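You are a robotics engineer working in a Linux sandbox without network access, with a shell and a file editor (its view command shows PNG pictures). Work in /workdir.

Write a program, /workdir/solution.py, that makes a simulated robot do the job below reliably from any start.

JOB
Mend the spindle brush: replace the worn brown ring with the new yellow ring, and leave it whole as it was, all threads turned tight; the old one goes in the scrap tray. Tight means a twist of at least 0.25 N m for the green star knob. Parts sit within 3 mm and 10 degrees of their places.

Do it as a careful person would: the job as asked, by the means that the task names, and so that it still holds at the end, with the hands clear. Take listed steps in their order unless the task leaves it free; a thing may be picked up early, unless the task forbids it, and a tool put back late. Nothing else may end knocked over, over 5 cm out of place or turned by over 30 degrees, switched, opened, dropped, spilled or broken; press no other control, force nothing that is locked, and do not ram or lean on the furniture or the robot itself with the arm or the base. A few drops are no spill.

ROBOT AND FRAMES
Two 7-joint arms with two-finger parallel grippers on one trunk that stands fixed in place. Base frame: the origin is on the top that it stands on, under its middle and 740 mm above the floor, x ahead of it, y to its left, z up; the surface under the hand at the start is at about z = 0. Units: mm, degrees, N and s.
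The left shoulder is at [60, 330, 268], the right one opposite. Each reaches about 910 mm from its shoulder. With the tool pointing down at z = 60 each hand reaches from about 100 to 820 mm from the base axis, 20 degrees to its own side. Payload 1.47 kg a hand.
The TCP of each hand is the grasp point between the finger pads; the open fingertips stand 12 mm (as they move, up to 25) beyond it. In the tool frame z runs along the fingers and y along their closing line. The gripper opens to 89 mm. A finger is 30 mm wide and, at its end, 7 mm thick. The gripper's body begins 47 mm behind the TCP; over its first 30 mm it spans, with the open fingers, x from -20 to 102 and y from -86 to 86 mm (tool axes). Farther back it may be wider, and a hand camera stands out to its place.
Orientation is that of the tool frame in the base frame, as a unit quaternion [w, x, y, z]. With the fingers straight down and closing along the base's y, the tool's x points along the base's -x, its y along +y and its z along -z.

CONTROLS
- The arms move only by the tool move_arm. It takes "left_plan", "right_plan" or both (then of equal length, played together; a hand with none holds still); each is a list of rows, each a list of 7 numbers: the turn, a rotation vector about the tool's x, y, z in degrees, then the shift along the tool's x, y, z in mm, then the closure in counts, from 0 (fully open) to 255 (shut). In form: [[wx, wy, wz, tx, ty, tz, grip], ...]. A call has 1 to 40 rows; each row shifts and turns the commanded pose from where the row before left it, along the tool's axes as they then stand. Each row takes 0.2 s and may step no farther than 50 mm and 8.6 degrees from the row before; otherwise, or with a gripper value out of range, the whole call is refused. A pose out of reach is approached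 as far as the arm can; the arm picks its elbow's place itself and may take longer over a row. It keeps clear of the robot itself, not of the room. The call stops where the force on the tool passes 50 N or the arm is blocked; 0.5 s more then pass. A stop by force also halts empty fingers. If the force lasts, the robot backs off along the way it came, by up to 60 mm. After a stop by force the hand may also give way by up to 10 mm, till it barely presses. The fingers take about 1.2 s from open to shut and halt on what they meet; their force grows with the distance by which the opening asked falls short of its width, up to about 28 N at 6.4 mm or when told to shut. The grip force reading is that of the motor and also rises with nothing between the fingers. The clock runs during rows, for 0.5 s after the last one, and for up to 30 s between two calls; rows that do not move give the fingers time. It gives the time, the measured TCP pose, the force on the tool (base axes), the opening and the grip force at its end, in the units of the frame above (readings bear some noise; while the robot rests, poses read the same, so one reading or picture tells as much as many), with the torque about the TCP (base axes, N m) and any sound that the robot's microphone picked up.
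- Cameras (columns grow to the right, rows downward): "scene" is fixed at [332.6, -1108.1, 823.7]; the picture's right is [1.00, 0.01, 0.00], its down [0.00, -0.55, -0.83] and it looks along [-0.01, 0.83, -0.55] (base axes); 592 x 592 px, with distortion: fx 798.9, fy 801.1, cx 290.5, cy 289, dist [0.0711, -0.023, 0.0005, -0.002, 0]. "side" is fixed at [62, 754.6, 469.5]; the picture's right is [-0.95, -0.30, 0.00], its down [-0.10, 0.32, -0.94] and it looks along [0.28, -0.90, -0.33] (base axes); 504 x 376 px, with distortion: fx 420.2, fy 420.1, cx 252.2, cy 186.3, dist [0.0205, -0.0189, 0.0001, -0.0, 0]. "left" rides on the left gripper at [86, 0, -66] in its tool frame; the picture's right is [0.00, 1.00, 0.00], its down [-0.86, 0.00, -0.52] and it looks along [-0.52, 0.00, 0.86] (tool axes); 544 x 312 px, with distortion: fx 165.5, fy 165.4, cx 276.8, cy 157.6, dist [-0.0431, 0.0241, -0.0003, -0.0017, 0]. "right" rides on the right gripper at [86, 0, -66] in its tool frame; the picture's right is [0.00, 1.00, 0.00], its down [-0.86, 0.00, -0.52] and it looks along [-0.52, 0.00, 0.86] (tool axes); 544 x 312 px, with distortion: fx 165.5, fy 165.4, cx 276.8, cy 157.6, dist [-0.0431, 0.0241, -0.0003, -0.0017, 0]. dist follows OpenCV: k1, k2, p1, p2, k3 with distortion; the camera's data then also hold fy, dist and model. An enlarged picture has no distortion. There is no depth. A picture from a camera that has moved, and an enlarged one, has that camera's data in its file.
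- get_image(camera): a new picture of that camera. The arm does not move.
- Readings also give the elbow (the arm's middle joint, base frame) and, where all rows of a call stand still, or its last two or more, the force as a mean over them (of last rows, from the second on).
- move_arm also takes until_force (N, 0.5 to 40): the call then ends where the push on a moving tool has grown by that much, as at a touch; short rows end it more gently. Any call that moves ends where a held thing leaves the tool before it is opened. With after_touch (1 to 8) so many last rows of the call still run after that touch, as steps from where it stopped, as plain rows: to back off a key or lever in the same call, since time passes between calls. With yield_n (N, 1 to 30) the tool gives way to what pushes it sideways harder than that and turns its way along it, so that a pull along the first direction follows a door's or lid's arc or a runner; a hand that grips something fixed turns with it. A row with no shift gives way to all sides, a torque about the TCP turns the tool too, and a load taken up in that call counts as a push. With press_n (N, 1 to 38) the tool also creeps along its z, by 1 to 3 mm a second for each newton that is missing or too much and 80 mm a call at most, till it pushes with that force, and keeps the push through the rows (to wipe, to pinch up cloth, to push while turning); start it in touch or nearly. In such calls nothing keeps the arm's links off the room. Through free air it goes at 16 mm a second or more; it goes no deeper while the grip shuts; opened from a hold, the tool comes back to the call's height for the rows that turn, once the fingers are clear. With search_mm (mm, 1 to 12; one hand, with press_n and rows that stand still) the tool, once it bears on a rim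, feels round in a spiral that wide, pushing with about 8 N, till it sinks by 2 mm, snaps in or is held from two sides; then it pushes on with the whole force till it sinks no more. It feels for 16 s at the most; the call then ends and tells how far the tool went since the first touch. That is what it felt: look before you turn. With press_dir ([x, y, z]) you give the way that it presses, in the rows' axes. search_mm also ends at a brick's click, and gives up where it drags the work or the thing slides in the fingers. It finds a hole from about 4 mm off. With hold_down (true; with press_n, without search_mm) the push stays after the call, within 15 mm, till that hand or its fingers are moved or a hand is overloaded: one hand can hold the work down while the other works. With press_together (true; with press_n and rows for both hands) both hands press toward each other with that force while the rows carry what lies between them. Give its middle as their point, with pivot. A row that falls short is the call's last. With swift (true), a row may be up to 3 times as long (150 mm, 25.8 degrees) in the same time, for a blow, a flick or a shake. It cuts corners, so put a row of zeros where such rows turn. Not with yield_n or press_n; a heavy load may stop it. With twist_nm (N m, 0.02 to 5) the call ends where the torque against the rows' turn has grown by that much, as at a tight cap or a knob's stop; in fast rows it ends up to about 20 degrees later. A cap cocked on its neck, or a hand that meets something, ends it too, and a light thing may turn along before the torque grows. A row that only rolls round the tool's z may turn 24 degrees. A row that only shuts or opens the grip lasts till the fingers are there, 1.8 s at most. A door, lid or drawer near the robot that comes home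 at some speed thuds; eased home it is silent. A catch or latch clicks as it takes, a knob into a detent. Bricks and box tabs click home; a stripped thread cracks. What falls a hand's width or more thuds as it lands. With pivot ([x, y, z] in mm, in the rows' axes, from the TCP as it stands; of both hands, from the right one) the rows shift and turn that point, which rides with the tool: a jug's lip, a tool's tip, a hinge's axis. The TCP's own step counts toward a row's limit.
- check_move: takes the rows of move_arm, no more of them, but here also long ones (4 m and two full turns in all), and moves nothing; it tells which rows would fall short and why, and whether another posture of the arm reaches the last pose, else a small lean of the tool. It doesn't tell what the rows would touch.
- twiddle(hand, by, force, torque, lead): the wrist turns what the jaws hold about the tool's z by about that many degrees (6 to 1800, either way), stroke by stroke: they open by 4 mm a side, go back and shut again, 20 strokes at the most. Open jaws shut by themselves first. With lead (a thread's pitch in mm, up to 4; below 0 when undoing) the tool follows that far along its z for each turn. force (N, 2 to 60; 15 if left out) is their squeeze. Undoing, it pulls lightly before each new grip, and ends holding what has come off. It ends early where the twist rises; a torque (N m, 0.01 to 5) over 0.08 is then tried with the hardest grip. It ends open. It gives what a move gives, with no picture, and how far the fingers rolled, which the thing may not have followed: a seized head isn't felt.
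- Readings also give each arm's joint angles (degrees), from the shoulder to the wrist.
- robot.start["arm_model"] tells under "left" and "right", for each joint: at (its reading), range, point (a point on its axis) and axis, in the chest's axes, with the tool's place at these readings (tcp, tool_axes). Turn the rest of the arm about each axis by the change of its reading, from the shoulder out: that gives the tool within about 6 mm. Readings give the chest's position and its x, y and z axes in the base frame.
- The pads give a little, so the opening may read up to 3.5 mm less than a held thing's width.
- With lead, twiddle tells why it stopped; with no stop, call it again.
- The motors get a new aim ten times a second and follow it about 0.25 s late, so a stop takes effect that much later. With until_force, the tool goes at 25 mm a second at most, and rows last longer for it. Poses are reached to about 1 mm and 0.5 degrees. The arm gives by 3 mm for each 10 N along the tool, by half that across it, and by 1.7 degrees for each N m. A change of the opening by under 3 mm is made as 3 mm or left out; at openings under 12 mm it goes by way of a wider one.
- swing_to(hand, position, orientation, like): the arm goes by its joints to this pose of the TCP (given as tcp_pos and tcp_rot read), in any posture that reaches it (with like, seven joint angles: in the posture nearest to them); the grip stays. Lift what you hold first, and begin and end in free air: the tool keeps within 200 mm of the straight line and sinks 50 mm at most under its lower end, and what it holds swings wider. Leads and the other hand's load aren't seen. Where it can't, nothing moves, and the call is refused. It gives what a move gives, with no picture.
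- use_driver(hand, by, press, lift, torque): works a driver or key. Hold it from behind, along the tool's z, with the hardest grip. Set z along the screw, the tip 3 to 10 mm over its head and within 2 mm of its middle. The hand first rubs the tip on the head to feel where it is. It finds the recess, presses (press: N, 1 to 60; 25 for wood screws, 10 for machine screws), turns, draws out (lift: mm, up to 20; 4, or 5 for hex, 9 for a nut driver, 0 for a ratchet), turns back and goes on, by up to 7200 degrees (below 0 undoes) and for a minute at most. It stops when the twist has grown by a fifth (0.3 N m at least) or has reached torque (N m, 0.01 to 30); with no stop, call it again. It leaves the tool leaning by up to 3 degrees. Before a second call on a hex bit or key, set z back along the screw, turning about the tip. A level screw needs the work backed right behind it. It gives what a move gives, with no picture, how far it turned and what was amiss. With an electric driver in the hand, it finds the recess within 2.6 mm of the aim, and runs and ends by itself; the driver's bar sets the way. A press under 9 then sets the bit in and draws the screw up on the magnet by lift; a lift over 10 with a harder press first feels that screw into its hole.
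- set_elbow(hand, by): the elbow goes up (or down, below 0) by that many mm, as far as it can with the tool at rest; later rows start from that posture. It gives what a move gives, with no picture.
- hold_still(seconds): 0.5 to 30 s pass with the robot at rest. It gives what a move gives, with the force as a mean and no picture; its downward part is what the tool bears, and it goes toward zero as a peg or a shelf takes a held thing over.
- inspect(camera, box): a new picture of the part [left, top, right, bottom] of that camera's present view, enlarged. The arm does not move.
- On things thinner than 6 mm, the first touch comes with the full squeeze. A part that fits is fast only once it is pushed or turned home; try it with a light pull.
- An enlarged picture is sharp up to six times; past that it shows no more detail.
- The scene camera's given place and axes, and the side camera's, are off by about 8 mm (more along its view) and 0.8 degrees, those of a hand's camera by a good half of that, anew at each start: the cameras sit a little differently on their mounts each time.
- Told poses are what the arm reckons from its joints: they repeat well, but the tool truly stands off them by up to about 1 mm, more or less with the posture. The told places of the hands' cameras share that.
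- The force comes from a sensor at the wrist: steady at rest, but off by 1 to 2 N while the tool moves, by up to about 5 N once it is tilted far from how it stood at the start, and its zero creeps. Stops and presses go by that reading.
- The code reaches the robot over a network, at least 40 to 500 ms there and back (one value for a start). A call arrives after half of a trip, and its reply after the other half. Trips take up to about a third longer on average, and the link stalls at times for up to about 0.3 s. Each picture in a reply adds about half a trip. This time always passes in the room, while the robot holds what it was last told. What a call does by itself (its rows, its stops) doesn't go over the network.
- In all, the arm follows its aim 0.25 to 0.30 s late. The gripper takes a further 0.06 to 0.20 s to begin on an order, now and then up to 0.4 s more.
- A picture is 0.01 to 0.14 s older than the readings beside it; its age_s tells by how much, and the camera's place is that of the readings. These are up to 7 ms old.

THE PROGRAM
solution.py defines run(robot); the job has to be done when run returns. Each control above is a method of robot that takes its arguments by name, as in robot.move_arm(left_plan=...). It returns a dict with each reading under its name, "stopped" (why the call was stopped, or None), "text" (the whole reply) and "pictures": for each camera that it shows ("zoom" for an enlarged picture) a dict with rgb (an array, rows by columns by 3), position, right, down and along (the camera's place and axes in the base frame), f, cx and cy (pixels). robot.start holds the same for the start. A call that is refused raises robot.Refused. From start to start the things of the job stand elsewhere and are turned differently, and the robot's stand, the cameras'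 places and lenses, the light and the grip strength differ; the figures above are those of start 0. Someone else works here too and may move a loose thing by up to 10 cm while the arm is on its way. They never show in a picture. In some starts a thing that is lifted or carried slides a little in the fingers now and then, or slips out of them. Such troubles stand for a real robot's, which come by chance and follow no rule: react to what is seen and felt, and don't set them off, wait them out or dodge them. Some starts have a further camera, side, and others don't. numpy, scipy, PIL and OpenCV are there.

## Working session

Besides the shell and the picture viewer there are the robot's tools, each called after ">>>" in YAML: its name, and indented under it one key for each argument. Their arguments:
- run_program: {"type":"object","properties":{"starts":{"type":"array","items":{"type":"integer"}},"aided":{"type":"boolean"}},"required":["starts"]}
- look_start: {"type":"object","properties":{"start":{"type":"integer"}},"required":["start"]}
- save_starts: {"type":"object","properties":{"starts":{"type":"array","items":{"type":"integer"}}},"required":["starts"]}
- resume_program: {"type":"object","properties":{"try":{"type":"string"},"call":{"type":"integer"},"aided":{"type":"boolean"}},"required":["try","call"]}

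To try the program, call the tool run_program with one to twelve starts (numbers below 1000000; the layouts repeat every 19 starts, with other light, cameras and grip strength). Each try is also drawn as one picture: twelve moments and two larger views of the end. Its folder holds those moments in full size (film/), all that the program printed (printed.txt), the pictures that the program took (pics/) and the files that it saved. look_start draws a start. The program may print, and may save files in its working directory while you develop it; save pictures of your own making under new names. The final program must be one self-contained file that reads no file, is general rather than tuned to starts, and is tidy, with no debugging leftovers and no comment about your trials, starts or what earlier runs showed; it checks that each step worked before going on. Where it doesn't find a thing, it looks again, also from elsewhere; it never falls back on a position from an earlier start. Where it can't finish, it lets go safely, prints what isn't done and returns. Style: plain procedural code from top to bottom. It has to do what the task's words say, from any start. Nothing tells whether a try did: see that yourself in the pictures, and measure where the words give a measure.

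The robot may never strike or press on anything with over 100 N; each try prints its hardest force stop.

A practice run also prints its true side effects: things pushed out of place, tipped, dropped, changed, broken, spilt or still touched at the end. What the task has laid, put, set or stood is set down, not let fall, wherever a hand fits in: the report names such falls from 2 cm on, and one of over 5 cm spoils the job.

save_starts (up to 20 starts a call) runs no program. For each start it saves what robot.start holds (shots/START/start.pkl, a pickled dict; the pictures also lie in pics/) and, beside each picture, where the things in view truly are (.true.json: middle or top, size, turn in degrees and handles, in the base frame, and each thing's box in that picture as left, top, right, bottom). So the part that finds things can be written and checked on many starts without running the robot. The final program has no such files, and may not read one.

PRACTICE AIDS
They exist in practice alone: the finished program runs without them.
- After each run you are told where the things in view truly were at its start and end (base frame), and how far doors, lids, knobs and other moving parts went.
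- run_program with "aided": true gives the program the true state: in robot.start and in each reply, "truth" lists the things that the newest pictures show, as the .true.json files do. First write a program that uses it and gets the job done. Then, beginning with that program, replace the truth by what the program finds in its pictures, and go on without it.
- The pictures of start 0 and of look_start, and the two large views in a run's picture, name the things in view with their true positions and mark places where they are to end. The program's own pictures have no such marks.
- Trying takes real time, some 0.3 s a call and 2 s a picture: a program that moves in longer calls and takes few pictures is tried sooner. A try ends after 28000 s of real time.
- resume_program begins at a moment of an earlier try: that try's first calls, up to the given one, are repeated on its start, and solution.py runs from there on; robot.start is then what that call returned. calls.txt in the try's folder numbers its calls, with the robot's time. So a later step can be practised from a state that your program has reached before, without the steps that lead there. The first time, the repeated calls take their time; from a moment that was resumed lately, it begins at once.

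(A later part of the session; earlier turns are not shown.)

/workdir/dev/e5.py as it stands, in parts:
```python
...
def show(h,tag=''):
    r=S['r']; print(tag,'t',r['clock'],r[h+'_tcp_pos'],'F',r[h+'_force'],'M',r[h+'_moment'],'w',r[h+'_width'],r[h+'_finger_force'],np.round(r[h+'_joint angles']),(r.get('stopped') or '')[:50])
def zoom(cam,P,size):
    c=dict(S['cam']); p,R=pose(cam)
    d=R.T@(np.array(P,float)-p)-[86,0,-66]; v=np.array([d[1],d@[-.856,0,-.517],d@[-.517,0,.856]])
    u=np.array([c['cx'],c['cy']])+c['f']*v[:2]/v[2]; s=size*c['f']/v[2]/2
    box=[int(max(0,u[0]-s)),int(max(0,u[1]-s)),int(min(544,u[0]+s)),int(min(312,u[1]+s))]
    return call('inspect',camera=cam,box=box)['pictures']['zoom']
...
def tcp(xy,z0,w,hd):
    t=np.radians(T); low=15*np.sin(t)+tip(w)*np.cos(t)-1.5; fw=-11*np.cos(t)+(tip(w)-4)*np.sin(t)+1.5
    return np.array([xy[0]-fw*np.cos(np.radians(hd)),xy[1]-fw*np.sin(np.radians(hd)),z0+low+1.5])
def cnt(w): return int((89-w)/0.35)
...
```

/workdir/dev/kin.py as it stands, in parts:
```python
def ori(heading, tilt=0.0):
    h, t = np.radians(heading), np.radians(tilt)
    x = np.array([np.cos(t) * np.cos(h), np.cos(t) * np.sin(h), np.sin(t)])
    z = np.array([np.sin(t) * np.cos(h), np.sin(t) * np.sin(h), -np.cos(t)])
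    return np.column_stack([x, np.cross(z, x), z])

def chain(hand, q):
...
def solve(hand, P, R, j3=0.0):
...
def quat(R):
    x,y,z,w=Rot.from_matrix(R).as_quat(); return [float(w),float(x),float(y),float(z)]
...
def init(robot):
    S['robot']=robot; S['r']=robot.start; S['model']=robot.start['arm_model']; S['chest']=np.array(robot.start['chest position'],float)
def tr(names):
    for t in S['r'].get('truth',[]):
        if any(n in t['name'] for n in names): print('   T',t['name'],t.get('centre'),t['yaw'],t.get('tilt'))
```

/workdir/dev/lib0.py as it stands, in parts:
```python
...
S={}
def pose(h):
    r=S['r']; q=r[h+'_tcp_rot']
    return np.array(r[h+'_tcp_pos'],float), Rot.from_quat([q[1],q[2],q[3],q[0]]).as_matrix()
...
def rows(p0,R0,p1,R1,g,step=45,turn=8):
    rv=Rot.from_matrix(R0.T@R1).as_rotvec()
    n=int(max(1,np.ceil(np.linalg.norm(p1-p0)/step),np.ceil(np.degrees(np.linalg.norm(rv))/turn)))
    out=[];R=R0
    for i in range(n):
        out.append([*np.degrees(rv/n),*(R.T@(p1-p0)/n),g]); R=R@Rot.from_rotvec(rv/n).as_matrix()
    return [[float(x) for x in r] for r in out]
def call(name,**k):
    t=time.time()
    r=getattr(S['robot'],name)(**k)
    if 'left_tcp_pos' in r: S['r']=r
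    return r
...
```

View /tmp/a.png

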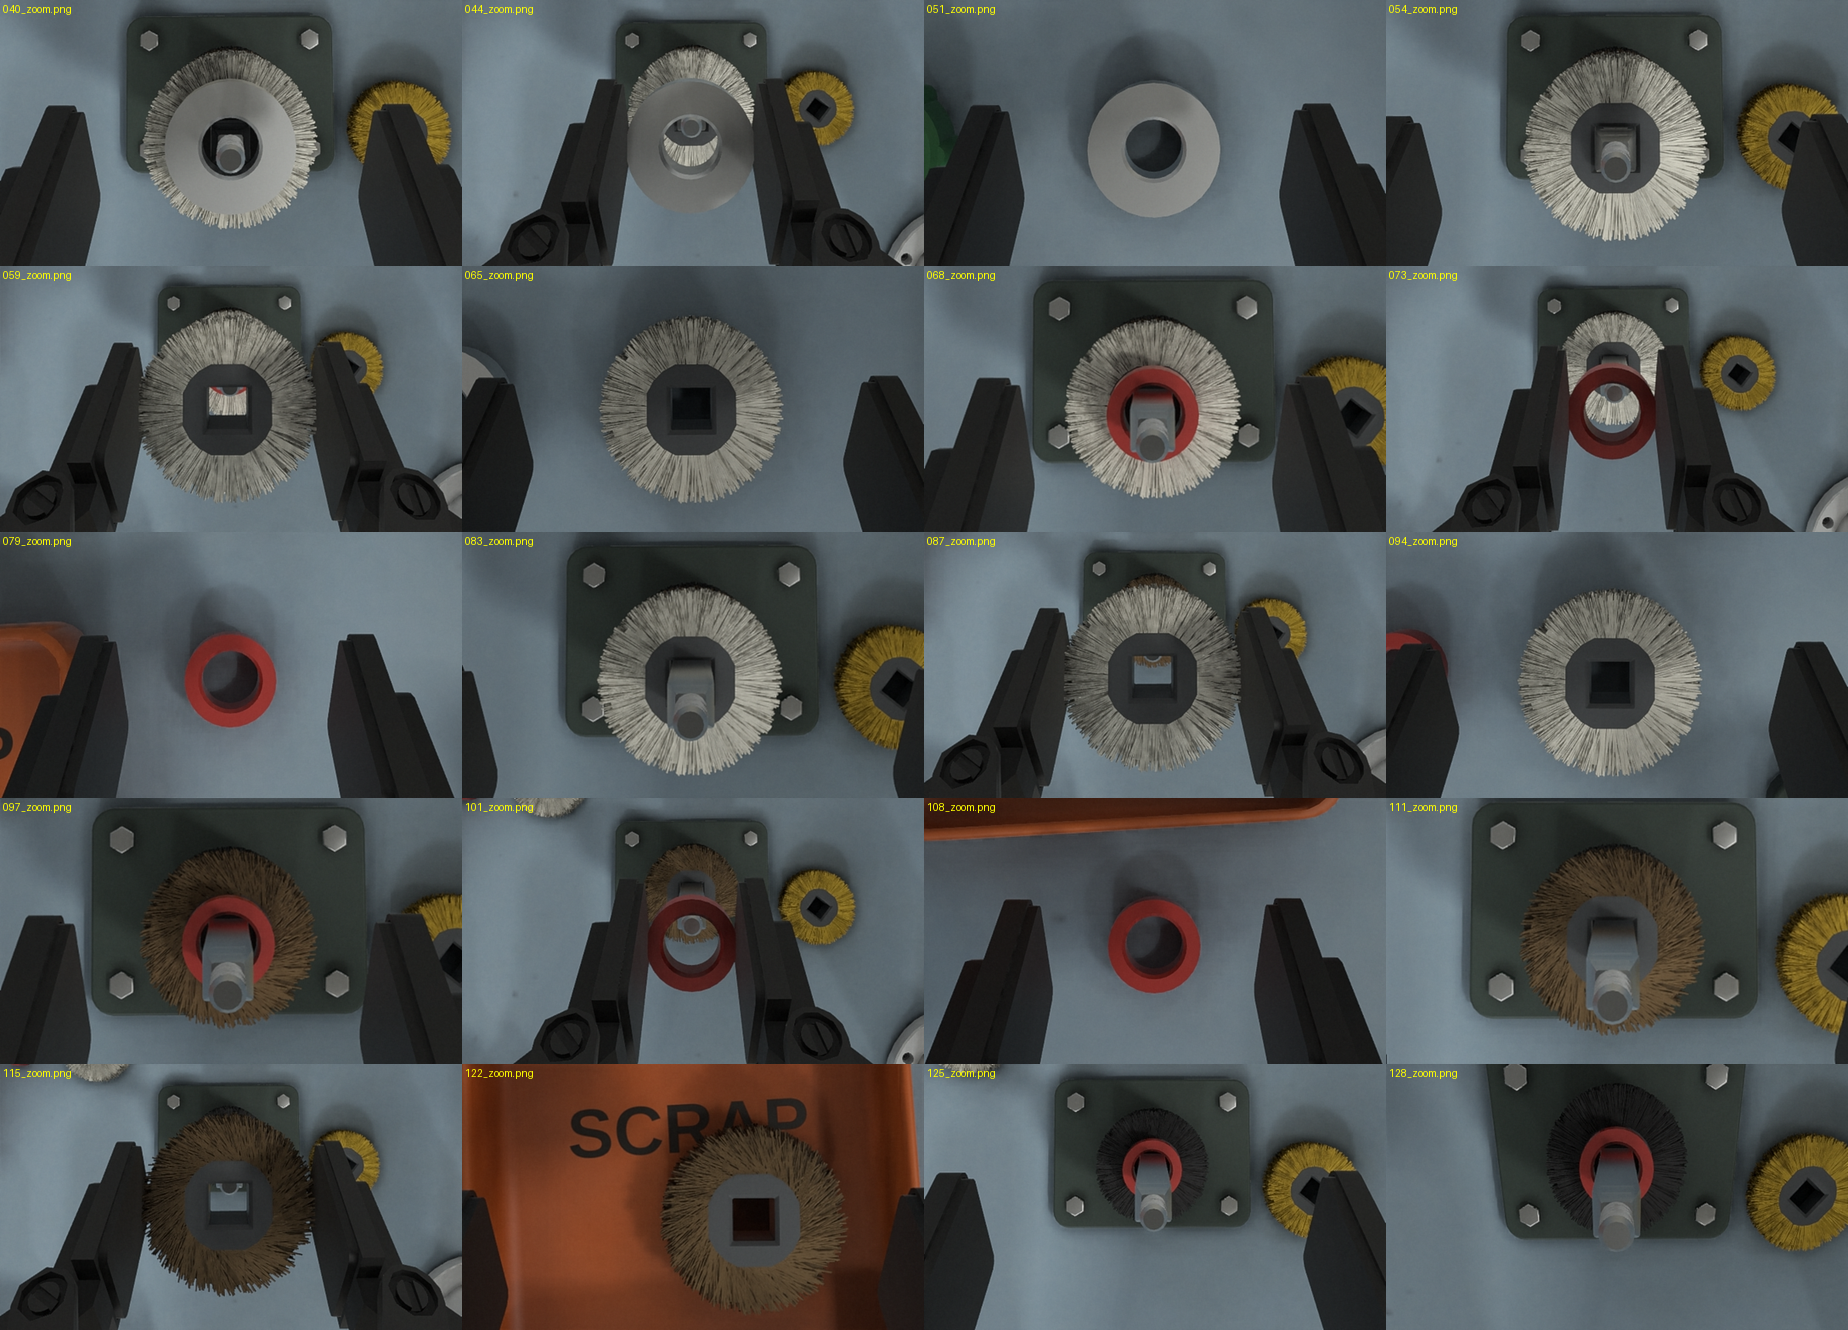

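```bash
cd /workdir; python3 - <<'E'
s=open('dev/e5.py').read()
s=s[:s.index('def run')]
s+='''
def tr(names):
    for t in S['r'].get('truth',[]):
        if any(n in t['name'] for n in names) and t['centre'][2]>60: print('   T',t['name'],t.get('centre'),t['yaw'],t.get('tilt'))
Q={}
def go(h,p,R=None,g=None,step=45,turn=8,v=False,**k):
    p0,R0=Q.get('c') or pose(h)
    if R is None:R=R0
    if g is None:g=S.get('g'+h,0)
    S['g'+h]=g
    rr=rows(p0,R0,np.array(p,float),R,g,step,turn)
    r=call('move_arm',**{h+'_plan':rr},**k)
    Q['c']=None if r['stopped'] or np.linalg.norm(pose(h)[0]-p)>3 else (np.array(p,float),R)
    if v or k: show(h,'go %s'%np.round(p,1))
    else: Q.setdefault('e',[]).append(pose(h)[0]-p)
    return r
def sw(h,p,R):
    q,m=solve(h,p,R); call('swing_to',hand=h,position=[float(v) for v in p],orientation=quat(R),like=[float(v) for v in q[0]]); Q['c']=None
def gr(h,g):
    S['g'+h]=g; call('move_arm',**{h+'_plan':[[0,0,0,0,0,0,g]]})
def run(robot):
    init(robot); S['cam']=dict(cx=276.8,cy=157.6,f=165.5)
    h='left'; S['gleft']=30
    C=np.array([223,-120.]); Y=(201,-216)
    sw(h,tcp(Y,200,55,-129),ori(-129,T))
    go(h,tcp(Y,200,55,-39),ori(-39,T))
    go(h,tcp(Y,0,55,-39),step=25); gr(h,255); go(h,tcp(Y,185,55,-39))
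    sw(h,tcp(C,185,55,0),ori(0,T))
    for dyaw,dx,dy in [(0,0,0),(6,0,0),(0,2.5,0),(0,0,2.5),(12,0,0),(0,0,0),(20,0,0),(0,0,0)]:
        print('==',dyaw,dx,dy)
        R=ori(dyaw,T); c=C+[dx,dy]
        go(h,tcp(c,174,55,dyaw),R)
        go(h,tcp(c,115,55,dyaw),R,until_force=10,step=5)
        zoom(h,[*C,pose(h)[0][2]-10],80); tr(['yellow'])
        if (dyaw,dx,dy)!=(0,0,0) or 'z' not in Q or Q['z']<2:
            Q['z']=Q.get('z',0)+((dyaw,dx,dy)==(0,0,0))
            go(h,tcp(c,174,55,dyaw),R,step=15)
    go(h,tcp(C,72,55,0),ori(0,T),until_force=6,step=5); gr(h,40); go(h,tcp(C,185,55,0),step=25); tr(['yellow'])
    for n,w,z0,th,spot,hd in [('spacer',28,91,10,(300,60),0),('white',55,101,16,(300,-9),0),('spacer',28,117,10,(150,150),90),('white',55,127,16,(381,-30),0),('flange',40,143,10,(379,49),0)]:
        print('==',n); R=ori(hd,T)
        if hd: sw(h,tcp(spot,200,w,hd),R)
        go(h,tcp(spot,185,w,hd),R,g=cnt(w+20)); go(h,tcp(spot,0,w,hd),R,step=30); gr(h,255); go(h,tcp(spot,185,w,hd),R)
        R=ori(0,T)
        if hd: sw(h,tcp(C,185,w,0),R)
        go(h,tcp(C,178,w,0),R)
        go(h,tcp(C,z0-4,w,0),R,until_force=6,step=5); gr(h,cnt(w+20)); go(h,tcp(C,185,w,0),R,step=25)
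    print('err',np.std(Q['e'],0),np.mean(Q['e'],0))
    sw(h,[380,129,200],ori(30,0)); go(h,[380,129,26],g=80); gr(h,255); show(h,'knob'); go(h,[380,129,215])
    sw(h,[223,-120,215],ori(80,0))
    zoom(h,[*C,205],80); tr(['knob','flange'])
    go(h,[223,-120,198]);go(h,[223,-120,175],until_force=4,step=2)
    zoom(h,[*C,180],80); tr(['knob'])
'''
open('dev/e6.py','w').write(s)
E
cat dev/lib0.py dev/kin.py dev/e6.py > solution.py
```

```text
(no output)
```

>>> resume_program:
  try: "007_start0"
  call: 110
  aided: true

```text
start 0: the program ran to its end; ended at 564 s after 91 calls; force stops 1, the hardest at 51 N; side effects: brush knob is still touched; picture: runs/008_start0/film.png
truly, at the start (base frame, mm): black ring middle [223.0, -120.0, 32.0], turned -90.0 degrees; black ring middle [223.0, -120.0, 58.0], turned -90.0 degrees; yellow ring middle [201.0, -216.0, 8.0], turned -39.0 degrees; red spacer middle [223.0, -120.0, 97.0], turned -90.0 degrees; white ring middle [223.0, -120.0, 110.0], turned -90.0 degrees; red spacer middle [223.0, -120.0, 123.0], turned -90.0 degrees; white ring middle [223.0, -120.0, 136.0], turned -90.0 degrees; silver flange middle [223.0, -120.0, 149.0], turned -90.0 degrees; green star knob middle [223.0, -120.0, 164.0], turned -90.0 degrees; worn brown ring middle [223.0, -120.0, 84.0], turned -90.0 degrees; brush scrap top [250.0, 165.0, 4.0], turned -87.0 degrees; leaflet middle [574.0, -201.0, 133.0], turned -94.0 degrees; scrap tray middle [250.0, 165.0, 15.0], turned -87.0 degrees
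truly, at the end (base frame, mm): black ring middle [223.0, -120.0, 32.0], turned -90.0 degrees; black ring middle [223.0, -120.0, 58.0], turned -92.0 degrees; yellow ring middle [223.0, -120.0, 84.0], turned -1.0 degrees; red spacer middle [150.0, 150.0, 5.0], turned -90.0 degrees; white ring middle [223.0, -120.0, 109.0], turned -90.0 degrees; red spacer middle [224.0, -120.0, 96.0], turned -91.0 degrees; white ring middle [223.0, -120.0, 125.0], turned -90.0 degrees; silver flange middle [223.0, -120.0, 138.0], turned -90.0 degrees; green star knob middle [223.0, -120.0, 171.0], turned 139.0 degrees; worn brown ring middle [201.0, 143.0, 12.0], turned -91.0 degrees; brush scrap top [234.0, 164.0, 4.0], turned -87.0 degrees; scrap tray middle [234.0, 164.0, 15.0], turned -87.0 degrees; leaflet middle [574.0, -201.0, 133.0], turned -94.0 degrees
-41.  64. 120.] stopped in row 7 (left hand): the force on the too
   T yellow ring [223.0, -120.0, 156.0] 12.0 2
== 0 0 0
go [ 220.3 -120.   141.4] t 442.6 [220.3, -119.8, 142.6] F [1.0, -4.1, 1.5] M [-0.05, -0.04, -0.01] w 55.4 27.2 [ 73.   7.  11. 128. -48.  52. 117.] 
   T yellow ring [223.0, -120.0, 119.0] 0.0 1
== 20 0 0
go [ 220.5 -120.9  141.4] t 448.6 [221.1, -120.6, 180.7] F [1.0, -2.3, 0.9] M [-0.02, 0.01, 0.02] w 55.4 27.4 [ 73.  11.  12. 115. -38.  70. 124.] stopped in row 7 (left hand): the force on the too
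   T yellow ring [223.0, -120.0, 157.0] 20.0 1
== 0 0 0
go [ 220.3 -120.   141.4] t 455.5 [220.4, -119.9, 142.9] F [1.7, -4.9, 0.8] M [-0.05, 0.02, -0.01] w 55.4 27.3 [ 71.   8.  13. 128. -49.  53. 117.] 
   T yellow ring [223.0, -120.0, 119.0] 0.0 1
go [ 220.3 -120.    98.4] t 458.8 [220.2, -119.9, 107.8] F [1.2, -2.8, 0.6] M [0.01, 0.0, -0.01] w 55.4 26.8 [ 71.  12.  12. 128. -53.  50. 122.] stopped in row 9 (left hand): the force on the too
   T yellow ring [223.0, -120.0, 84.0] -1.0 0
== spacer
go [ 218.6 -120.   115.9] t 477.2 [218.5, -120.4, 120.9] F [0.0, 0.0, 0.5] M [0.05, 0.0, 0.01] w 28.1 27.2 [ 67.  10.  17. 128. -52.  51. 120.] stopped in row 19 (left hand): the force on the to
== white
go [ 220.3 -120.   123.4] t 494.9 [220.2, -120.6, 128.3] F [-0.1, -0.1, 0.6] M [0.05, 0.01, 0.02] w 55.1 26.9 [ 63.   9.  20. 128. -51.  52. 120.] stopped in row 17 (left hand): the force on the to
== spacer
go [ 218.6 -120.   141.9] t 513.2 [218.7, -120.0, 197.5] F [-0.8, 0.3, 0.5] M [0.04, 0.03, 0.0] w 0.0 20.2 [ 77.   1.   7. 126. -43.  57. 110.] stopped in row 4 (left hand): the force on the too
== white
go [ 220.3 -120.   149.4] t 529.8 [219.8, -120.0, 149.6] F [0.4, -0.3, -0.4] M [0.05, 0.02, 0.02] w 55.1 27.0 [ 72.   6.  11. 128. -48.  53. 116.] 
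== flange
go [ 219.1 -120.   167.1] t 546.4 [218.0, -119.8, 166.9] F [0.2, -0.1, -0.4] M [0.02, 0.02, 0.01] w 40.0 27.4 [ 74.   5.  10. 127. -46.  54. 114.] 
err [0.80467648 1.31577405 2.77838643] [-0.03394266  0.37259171  0.22753823]
knob t 554.8 [380.1, 128.9, 26.5] F [0.2, -0.2, 0.2] M [0.02, 0.04, 0.0] w 38.2 27.8 [ 31.   7.   1. 148.  -0.  25.  62.] 
   T silver flange [223.0, -120.0, 138.0] -90.0 0
   T green star knob [223.0, -120.0, 199.0] 139.0 1
go [ 223 -120  175] t 563.8 [222.9, -120.9, 187.7] F [0.7, -3.4, -0.5] M [-0.09, 0.1, -0.01] w 38.2 28.4 [ 61.   4.   9. 119.  -1.  57. 151.] stopped in row 8 (left hand): the force on the too
   T green star knob [223.0, -120.0, 171.0] 139.0 0
```

```bash
cd /workdir; d=$(ls -d runs/* | tail -1); echo $d; sed 's/\[ */[/g; s/  */ /g; s/\[[-0-9. ]*\] stopped.*/ STOP/' $d/printed.txt | cut -c1-150| head -36; tail -1 $d/calls.txt
```

```text
runs/008_start0
== 0 0 0
go [220.3 -120. 141.4] t 411.7 [220.4, -119.9, 141.3] F [2.6, -0.6, -0.1] M [0.03, -0.05, 0.03] w 55.4 27.8 [77. 7. 6. 128. -48. 51. 116.] 
 T yellow ring [223.0, -120.0, 117.0] 0.0 1
== 6 0 0
go [220.3 -120.3 141.4] t 418.2 [220.9, -119.9, 175.3] F [0.8, -3.3, -6.7] M [-0.05, -0.01, -0.1] w 55.4 26.9  STOP
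 T yellow ring [223.0, -120.0, 151.0] 6.0 1
== 0 2.5 0
go [222.8 -120. 141.4] t 423.6 [221.8, -120.7, 179.6] F [-1.5, 0.1, 0.4] M [0.01, 0.09, 0.0] w 55.4 27.2  STOP
 T yellow ring [224.0, -121.0, 156.0] 0.0 1
== 0 0 2.5
go [220.3 -117.5 141.4] t 430.2 [220.8, -119.7, 144.2] F [0.0, -5.5, 1.6] M [-0.07, 0.02, 0.0] w 55.4 27.4 [75. 7. 9. 128. -49. 52. 117.] 
 T yellow ring [223.0, -120.0, 120.0] 0.0 2
== 12 0 0
go [220.4 -120.6 141.4] t 436.1 [220.6, -120.0, 179.9] F [0.6, -2.6, 1.0] M [-0.03, 0.01, 0.01] w 55.4 27.4  STOP
 T yellow ring [223.0, -120.0, 156.0] 12.0 2
== 0 0 0
go [220.3 -120. 141.4] t 442.6 [220.3, -119.8, 142.6] F [1.0, -4.1, 1.5] M [-0.05, -0.04, -0.01] w 55.4 27.2 [73. 7. 11. 128. -48. 52. 117.] 
 T yellow ring [223.0, -120.0, 119.0] 0.0 1
== 20 0 0
go [220.5 -120.9 141.4] t 448.6 [221.1, -120.6, 180.7] F [1.0, -2.3, 0.9] M [-0.02, 0.01, 0.02] w 55.4 27.4  STOP
 T yellow ring [223.0, -120.0, 157.0] 20.0 1
== 0 0 0
go [220.3 -120. 141.4] t 455.5 [220.4, -119.9, 142.9] F [1.7, -4.9, 0.8] M [-0.05, 0.02, -0.01] w 55.4 27.3 [71. 8. 13. 128. -49. 53. 117.] 
 T yellow ring [223.0, -120.0, 119.0] 0.0 1
go [220.3 -120. 98.4] t 458.8 [220.2, -119.9, 107.8] F [1.2, -2.8, 0.6] M [0.01, 0.0, -0.01] w 55.4 26.8  STOP
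 T yellow ring [223.0, -120.0, 84.0] -1.0 0
== spacer
go [218.6 -120. 115.9] t 477.2 [218.5, -120.4, 120.9] F [0.0, 0.0, 0.5] M [0.05, 0.0, 0.01] w 28.1 27.2  STOP
== white
go [220.3 -120. 123.4] t 494.9 [220.2, -120.6, 128.3] F [-0.1, -0.1, 0.6] M [0.05, 0.01, 0.02] w 55.1 26.9  STOP
== spacer
go [218.6 -120. 141.9] t 513.2 [218.7, -120.0, 197.5] F [-0.8, 0.3, 0.5] M [0.04, 0.03, 0.0] w 0.0 20.2  STOP
== white
go [220.3 -120. 149.4] t 529.8 [219.8, -120.0, 149.6] F [0.4, -0.3, -0.4] M [0.05, 0.02, 0.02] w 55.1 27.0 [72. 6. 11. 128. -48. 53. 116.] 
== flange
go [219.1 -120. 167.1] t 546.4 [218.0, -119.8, 166.9] F [0.2, -0.1, -0.4] M [0.02, 0.02, 0.01] w 40.0 27.4 [74. 5. 10. 127. -46. 54. 114.] 
201 564.1 s inspect
```

```bash
cd /workdir; cat > dev/v0.py <<'E'
import json,numpy as np,cv2
from PIL import Image
def load(f):
    c=json.load(open(f[:-4]+'.json')); c={k:(np.array(v) if isinstance(v,list) else v) for k,v in c.items()}
    c['rgb']=np.array(Image.open(f).convert('RGB')); return c
def pix(c,P):
    d=np.asarray(P,float)-c['position']; z=d@c['along']; x=d@c['right']/z; y=d@c['down']/z
    if 'dist' in c:
        k1,k2,p1,p2,k3=c['dist']; r=x*x+y*y; g=1+k1*r+k2*r*r
        x,y=x*g+2*p1*x*y+p2*(r+2*x*x),y*g+p1*(r+2*y*y)+2*p2*x*y
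    return c['cx']+c['f']*x,c['cy']+c.get('fy',c['f'])*y
def ortho(c,P,half,res):
    a=np.arange(-half,half+1e-6,res); X,Y=np.meshgrid(a,-a)
    u,v=pix(c,np.stack([X+P[0],Y+P[1],0*X+P[2]],-1))
    return cv2.remap(c['rgb'],u.astype('f'),v.astype('f'),cv2.INTER_LINEAR)
E
python3 - <<'E'
exec(open('/workdir/dev/v0.py').read())
L=[('007_start0/pics/051_zoom',(379,49,10)),('007_start0/pics/065_zoom',(381,-30,16)),('007_start0/pics/079_zoom',(300,60,10)),('002_start0/pics/015_zoom',(223,-120,174)),('002_start0/pics/011_zoom',(223,-120,174)),('002_start0/pics/018_zoom',(201,-216,16))]
o=[]
for f,P in L:
    im=ortho(load('/workdir/runs/'+f+'.png'),P,30,0.125); im=np.clip(im*1.6,0,255).astype('uint8')
    for k in range(0,481,40): im[k,:6]=255; im[:6,k]=255; im[k,-6:]=255; im[-6:,k]=255
    o.append(im)
Image.fromarray(np.vstack([np.hstack(o[:3]),np.hstack(o[3:])])).save('/tmp/a.png')
E
```

```text
(no output)
```

View /tmp/a.png

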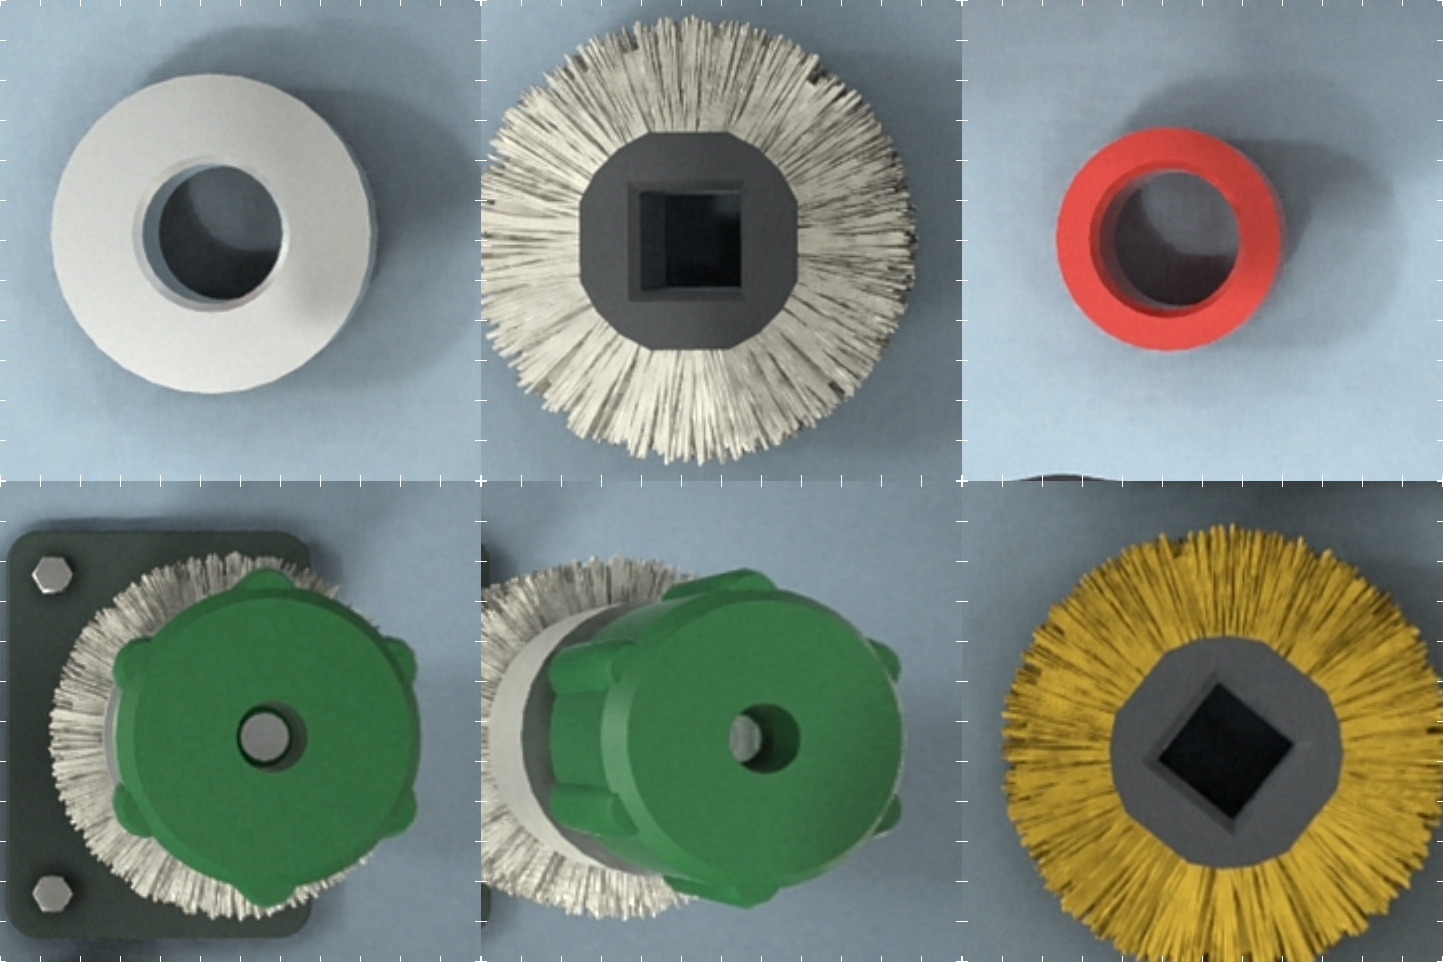

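```bash
cd /workdir; cat > dev/t2.py <<'E'
exec(open('dev/v0.py').read())
def hand_spheres(w):
    y=w/2; s=[]
    for k in (1,-1):
        s+=[(7,k*(y+4),12,9),(-7,k*(y+4),12,9),(0,k*(y+4),-14,16),(0,k*(y+16),-42,20),(0,k*24,-72,30),(0,k*14,-110,40)]
    return np.array(s+[(0,0,-150,44),(0,0,-195,46),(0,0,-245,48),(-48,0,-105,24),(86,0,-66,23),(55,0,-100,12)],float)
def spheres(h,q,w):
    p,R,pt,ax=chain(h,q); L=hand_spheres(w)
    C=p[0]+L[:,:3]@R[0].T; r=list(L[:,3]); pt=pt[0];ax=ax[0]
    ex=[(pt[1]+45*ax[1],62),(pt[1]-45*ax[1],62),(pt[1]-[0,0,70],62),(pt[3]+35*ax[3],58),(pt[3]-35*ax[3],58),(pt[5]+35*ax[5],50),(pt[5]-35*ax[5],50)]
    ex+=[(pt[1]+(pt[2]-pt[1])*t,52) for t in (.3,.55,.8)]+[(pt[5]+ax[4]*t*(1 if h=='left' else -1),50) for t in (70,140,210,280)]
    return np.vstack([C,[e[0] for e in ex]]),r+[e[1] for e in ex]
o=[]
for s in (5,11,4,17,6,8):
    class Rb: pass
    rb=Rb(); rb.start=d=pickle.load(open(f'shots/{s}/start.pkl','rb')); init(rb)
    c=d['pictures']['scene']; im=np.clip(c['rgb']*1.4,0,255).astype('uint8').copy()
    def circ(P,r,col):
        u,v=pix(c,P); z=(P-c['position'])@c['along']
        if z>50: cv2.circle(im,(int(u),int(v)),int(r*c['f']/z),col,1)
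    def poly(P,col):
        u,v=pix(c,np.array(P,float)); cv2.polylines(im,[np.stack([u,v],1).astype('i')],True,col,1)
    for h in ('left','right'):
        for P,r in zip(*spheres(h,d[h+'_joint angles'],89)): circ(P,r,(255,0,0))
    a=np.linspace(0,6.28,30)
    for x,y,r,z in ((0,0,46,0),(0,0,46,45),(60,330,63,10),(60,-330,63,10),(60,330,48,150),(60,-330,48,150)): poly(np.stack([x+r*np.cos(a),y+r*np.sin(a),z+0*a],1),(0,255,0))
    for z in (85,105): poly([(-95,-25,z),(65,-25,z),(65,25,z),(-95,25,z)],(255,255,0))
    for t in np.linspace(0,1,8): circ(np.array([-150*t,0,105+700*t]),20,(0,255,255))
    o.append(im)
Image.fromarray(np.vstack([np.hstack(o[:3]),np.hstack(o[3:])])).save('/tmp/a.png')
E
cat dev/lib0.py dev/kin.py dev/t2.py > /tmp/t.py; python3 /tmp/t.py
```

```text
(no output)
```

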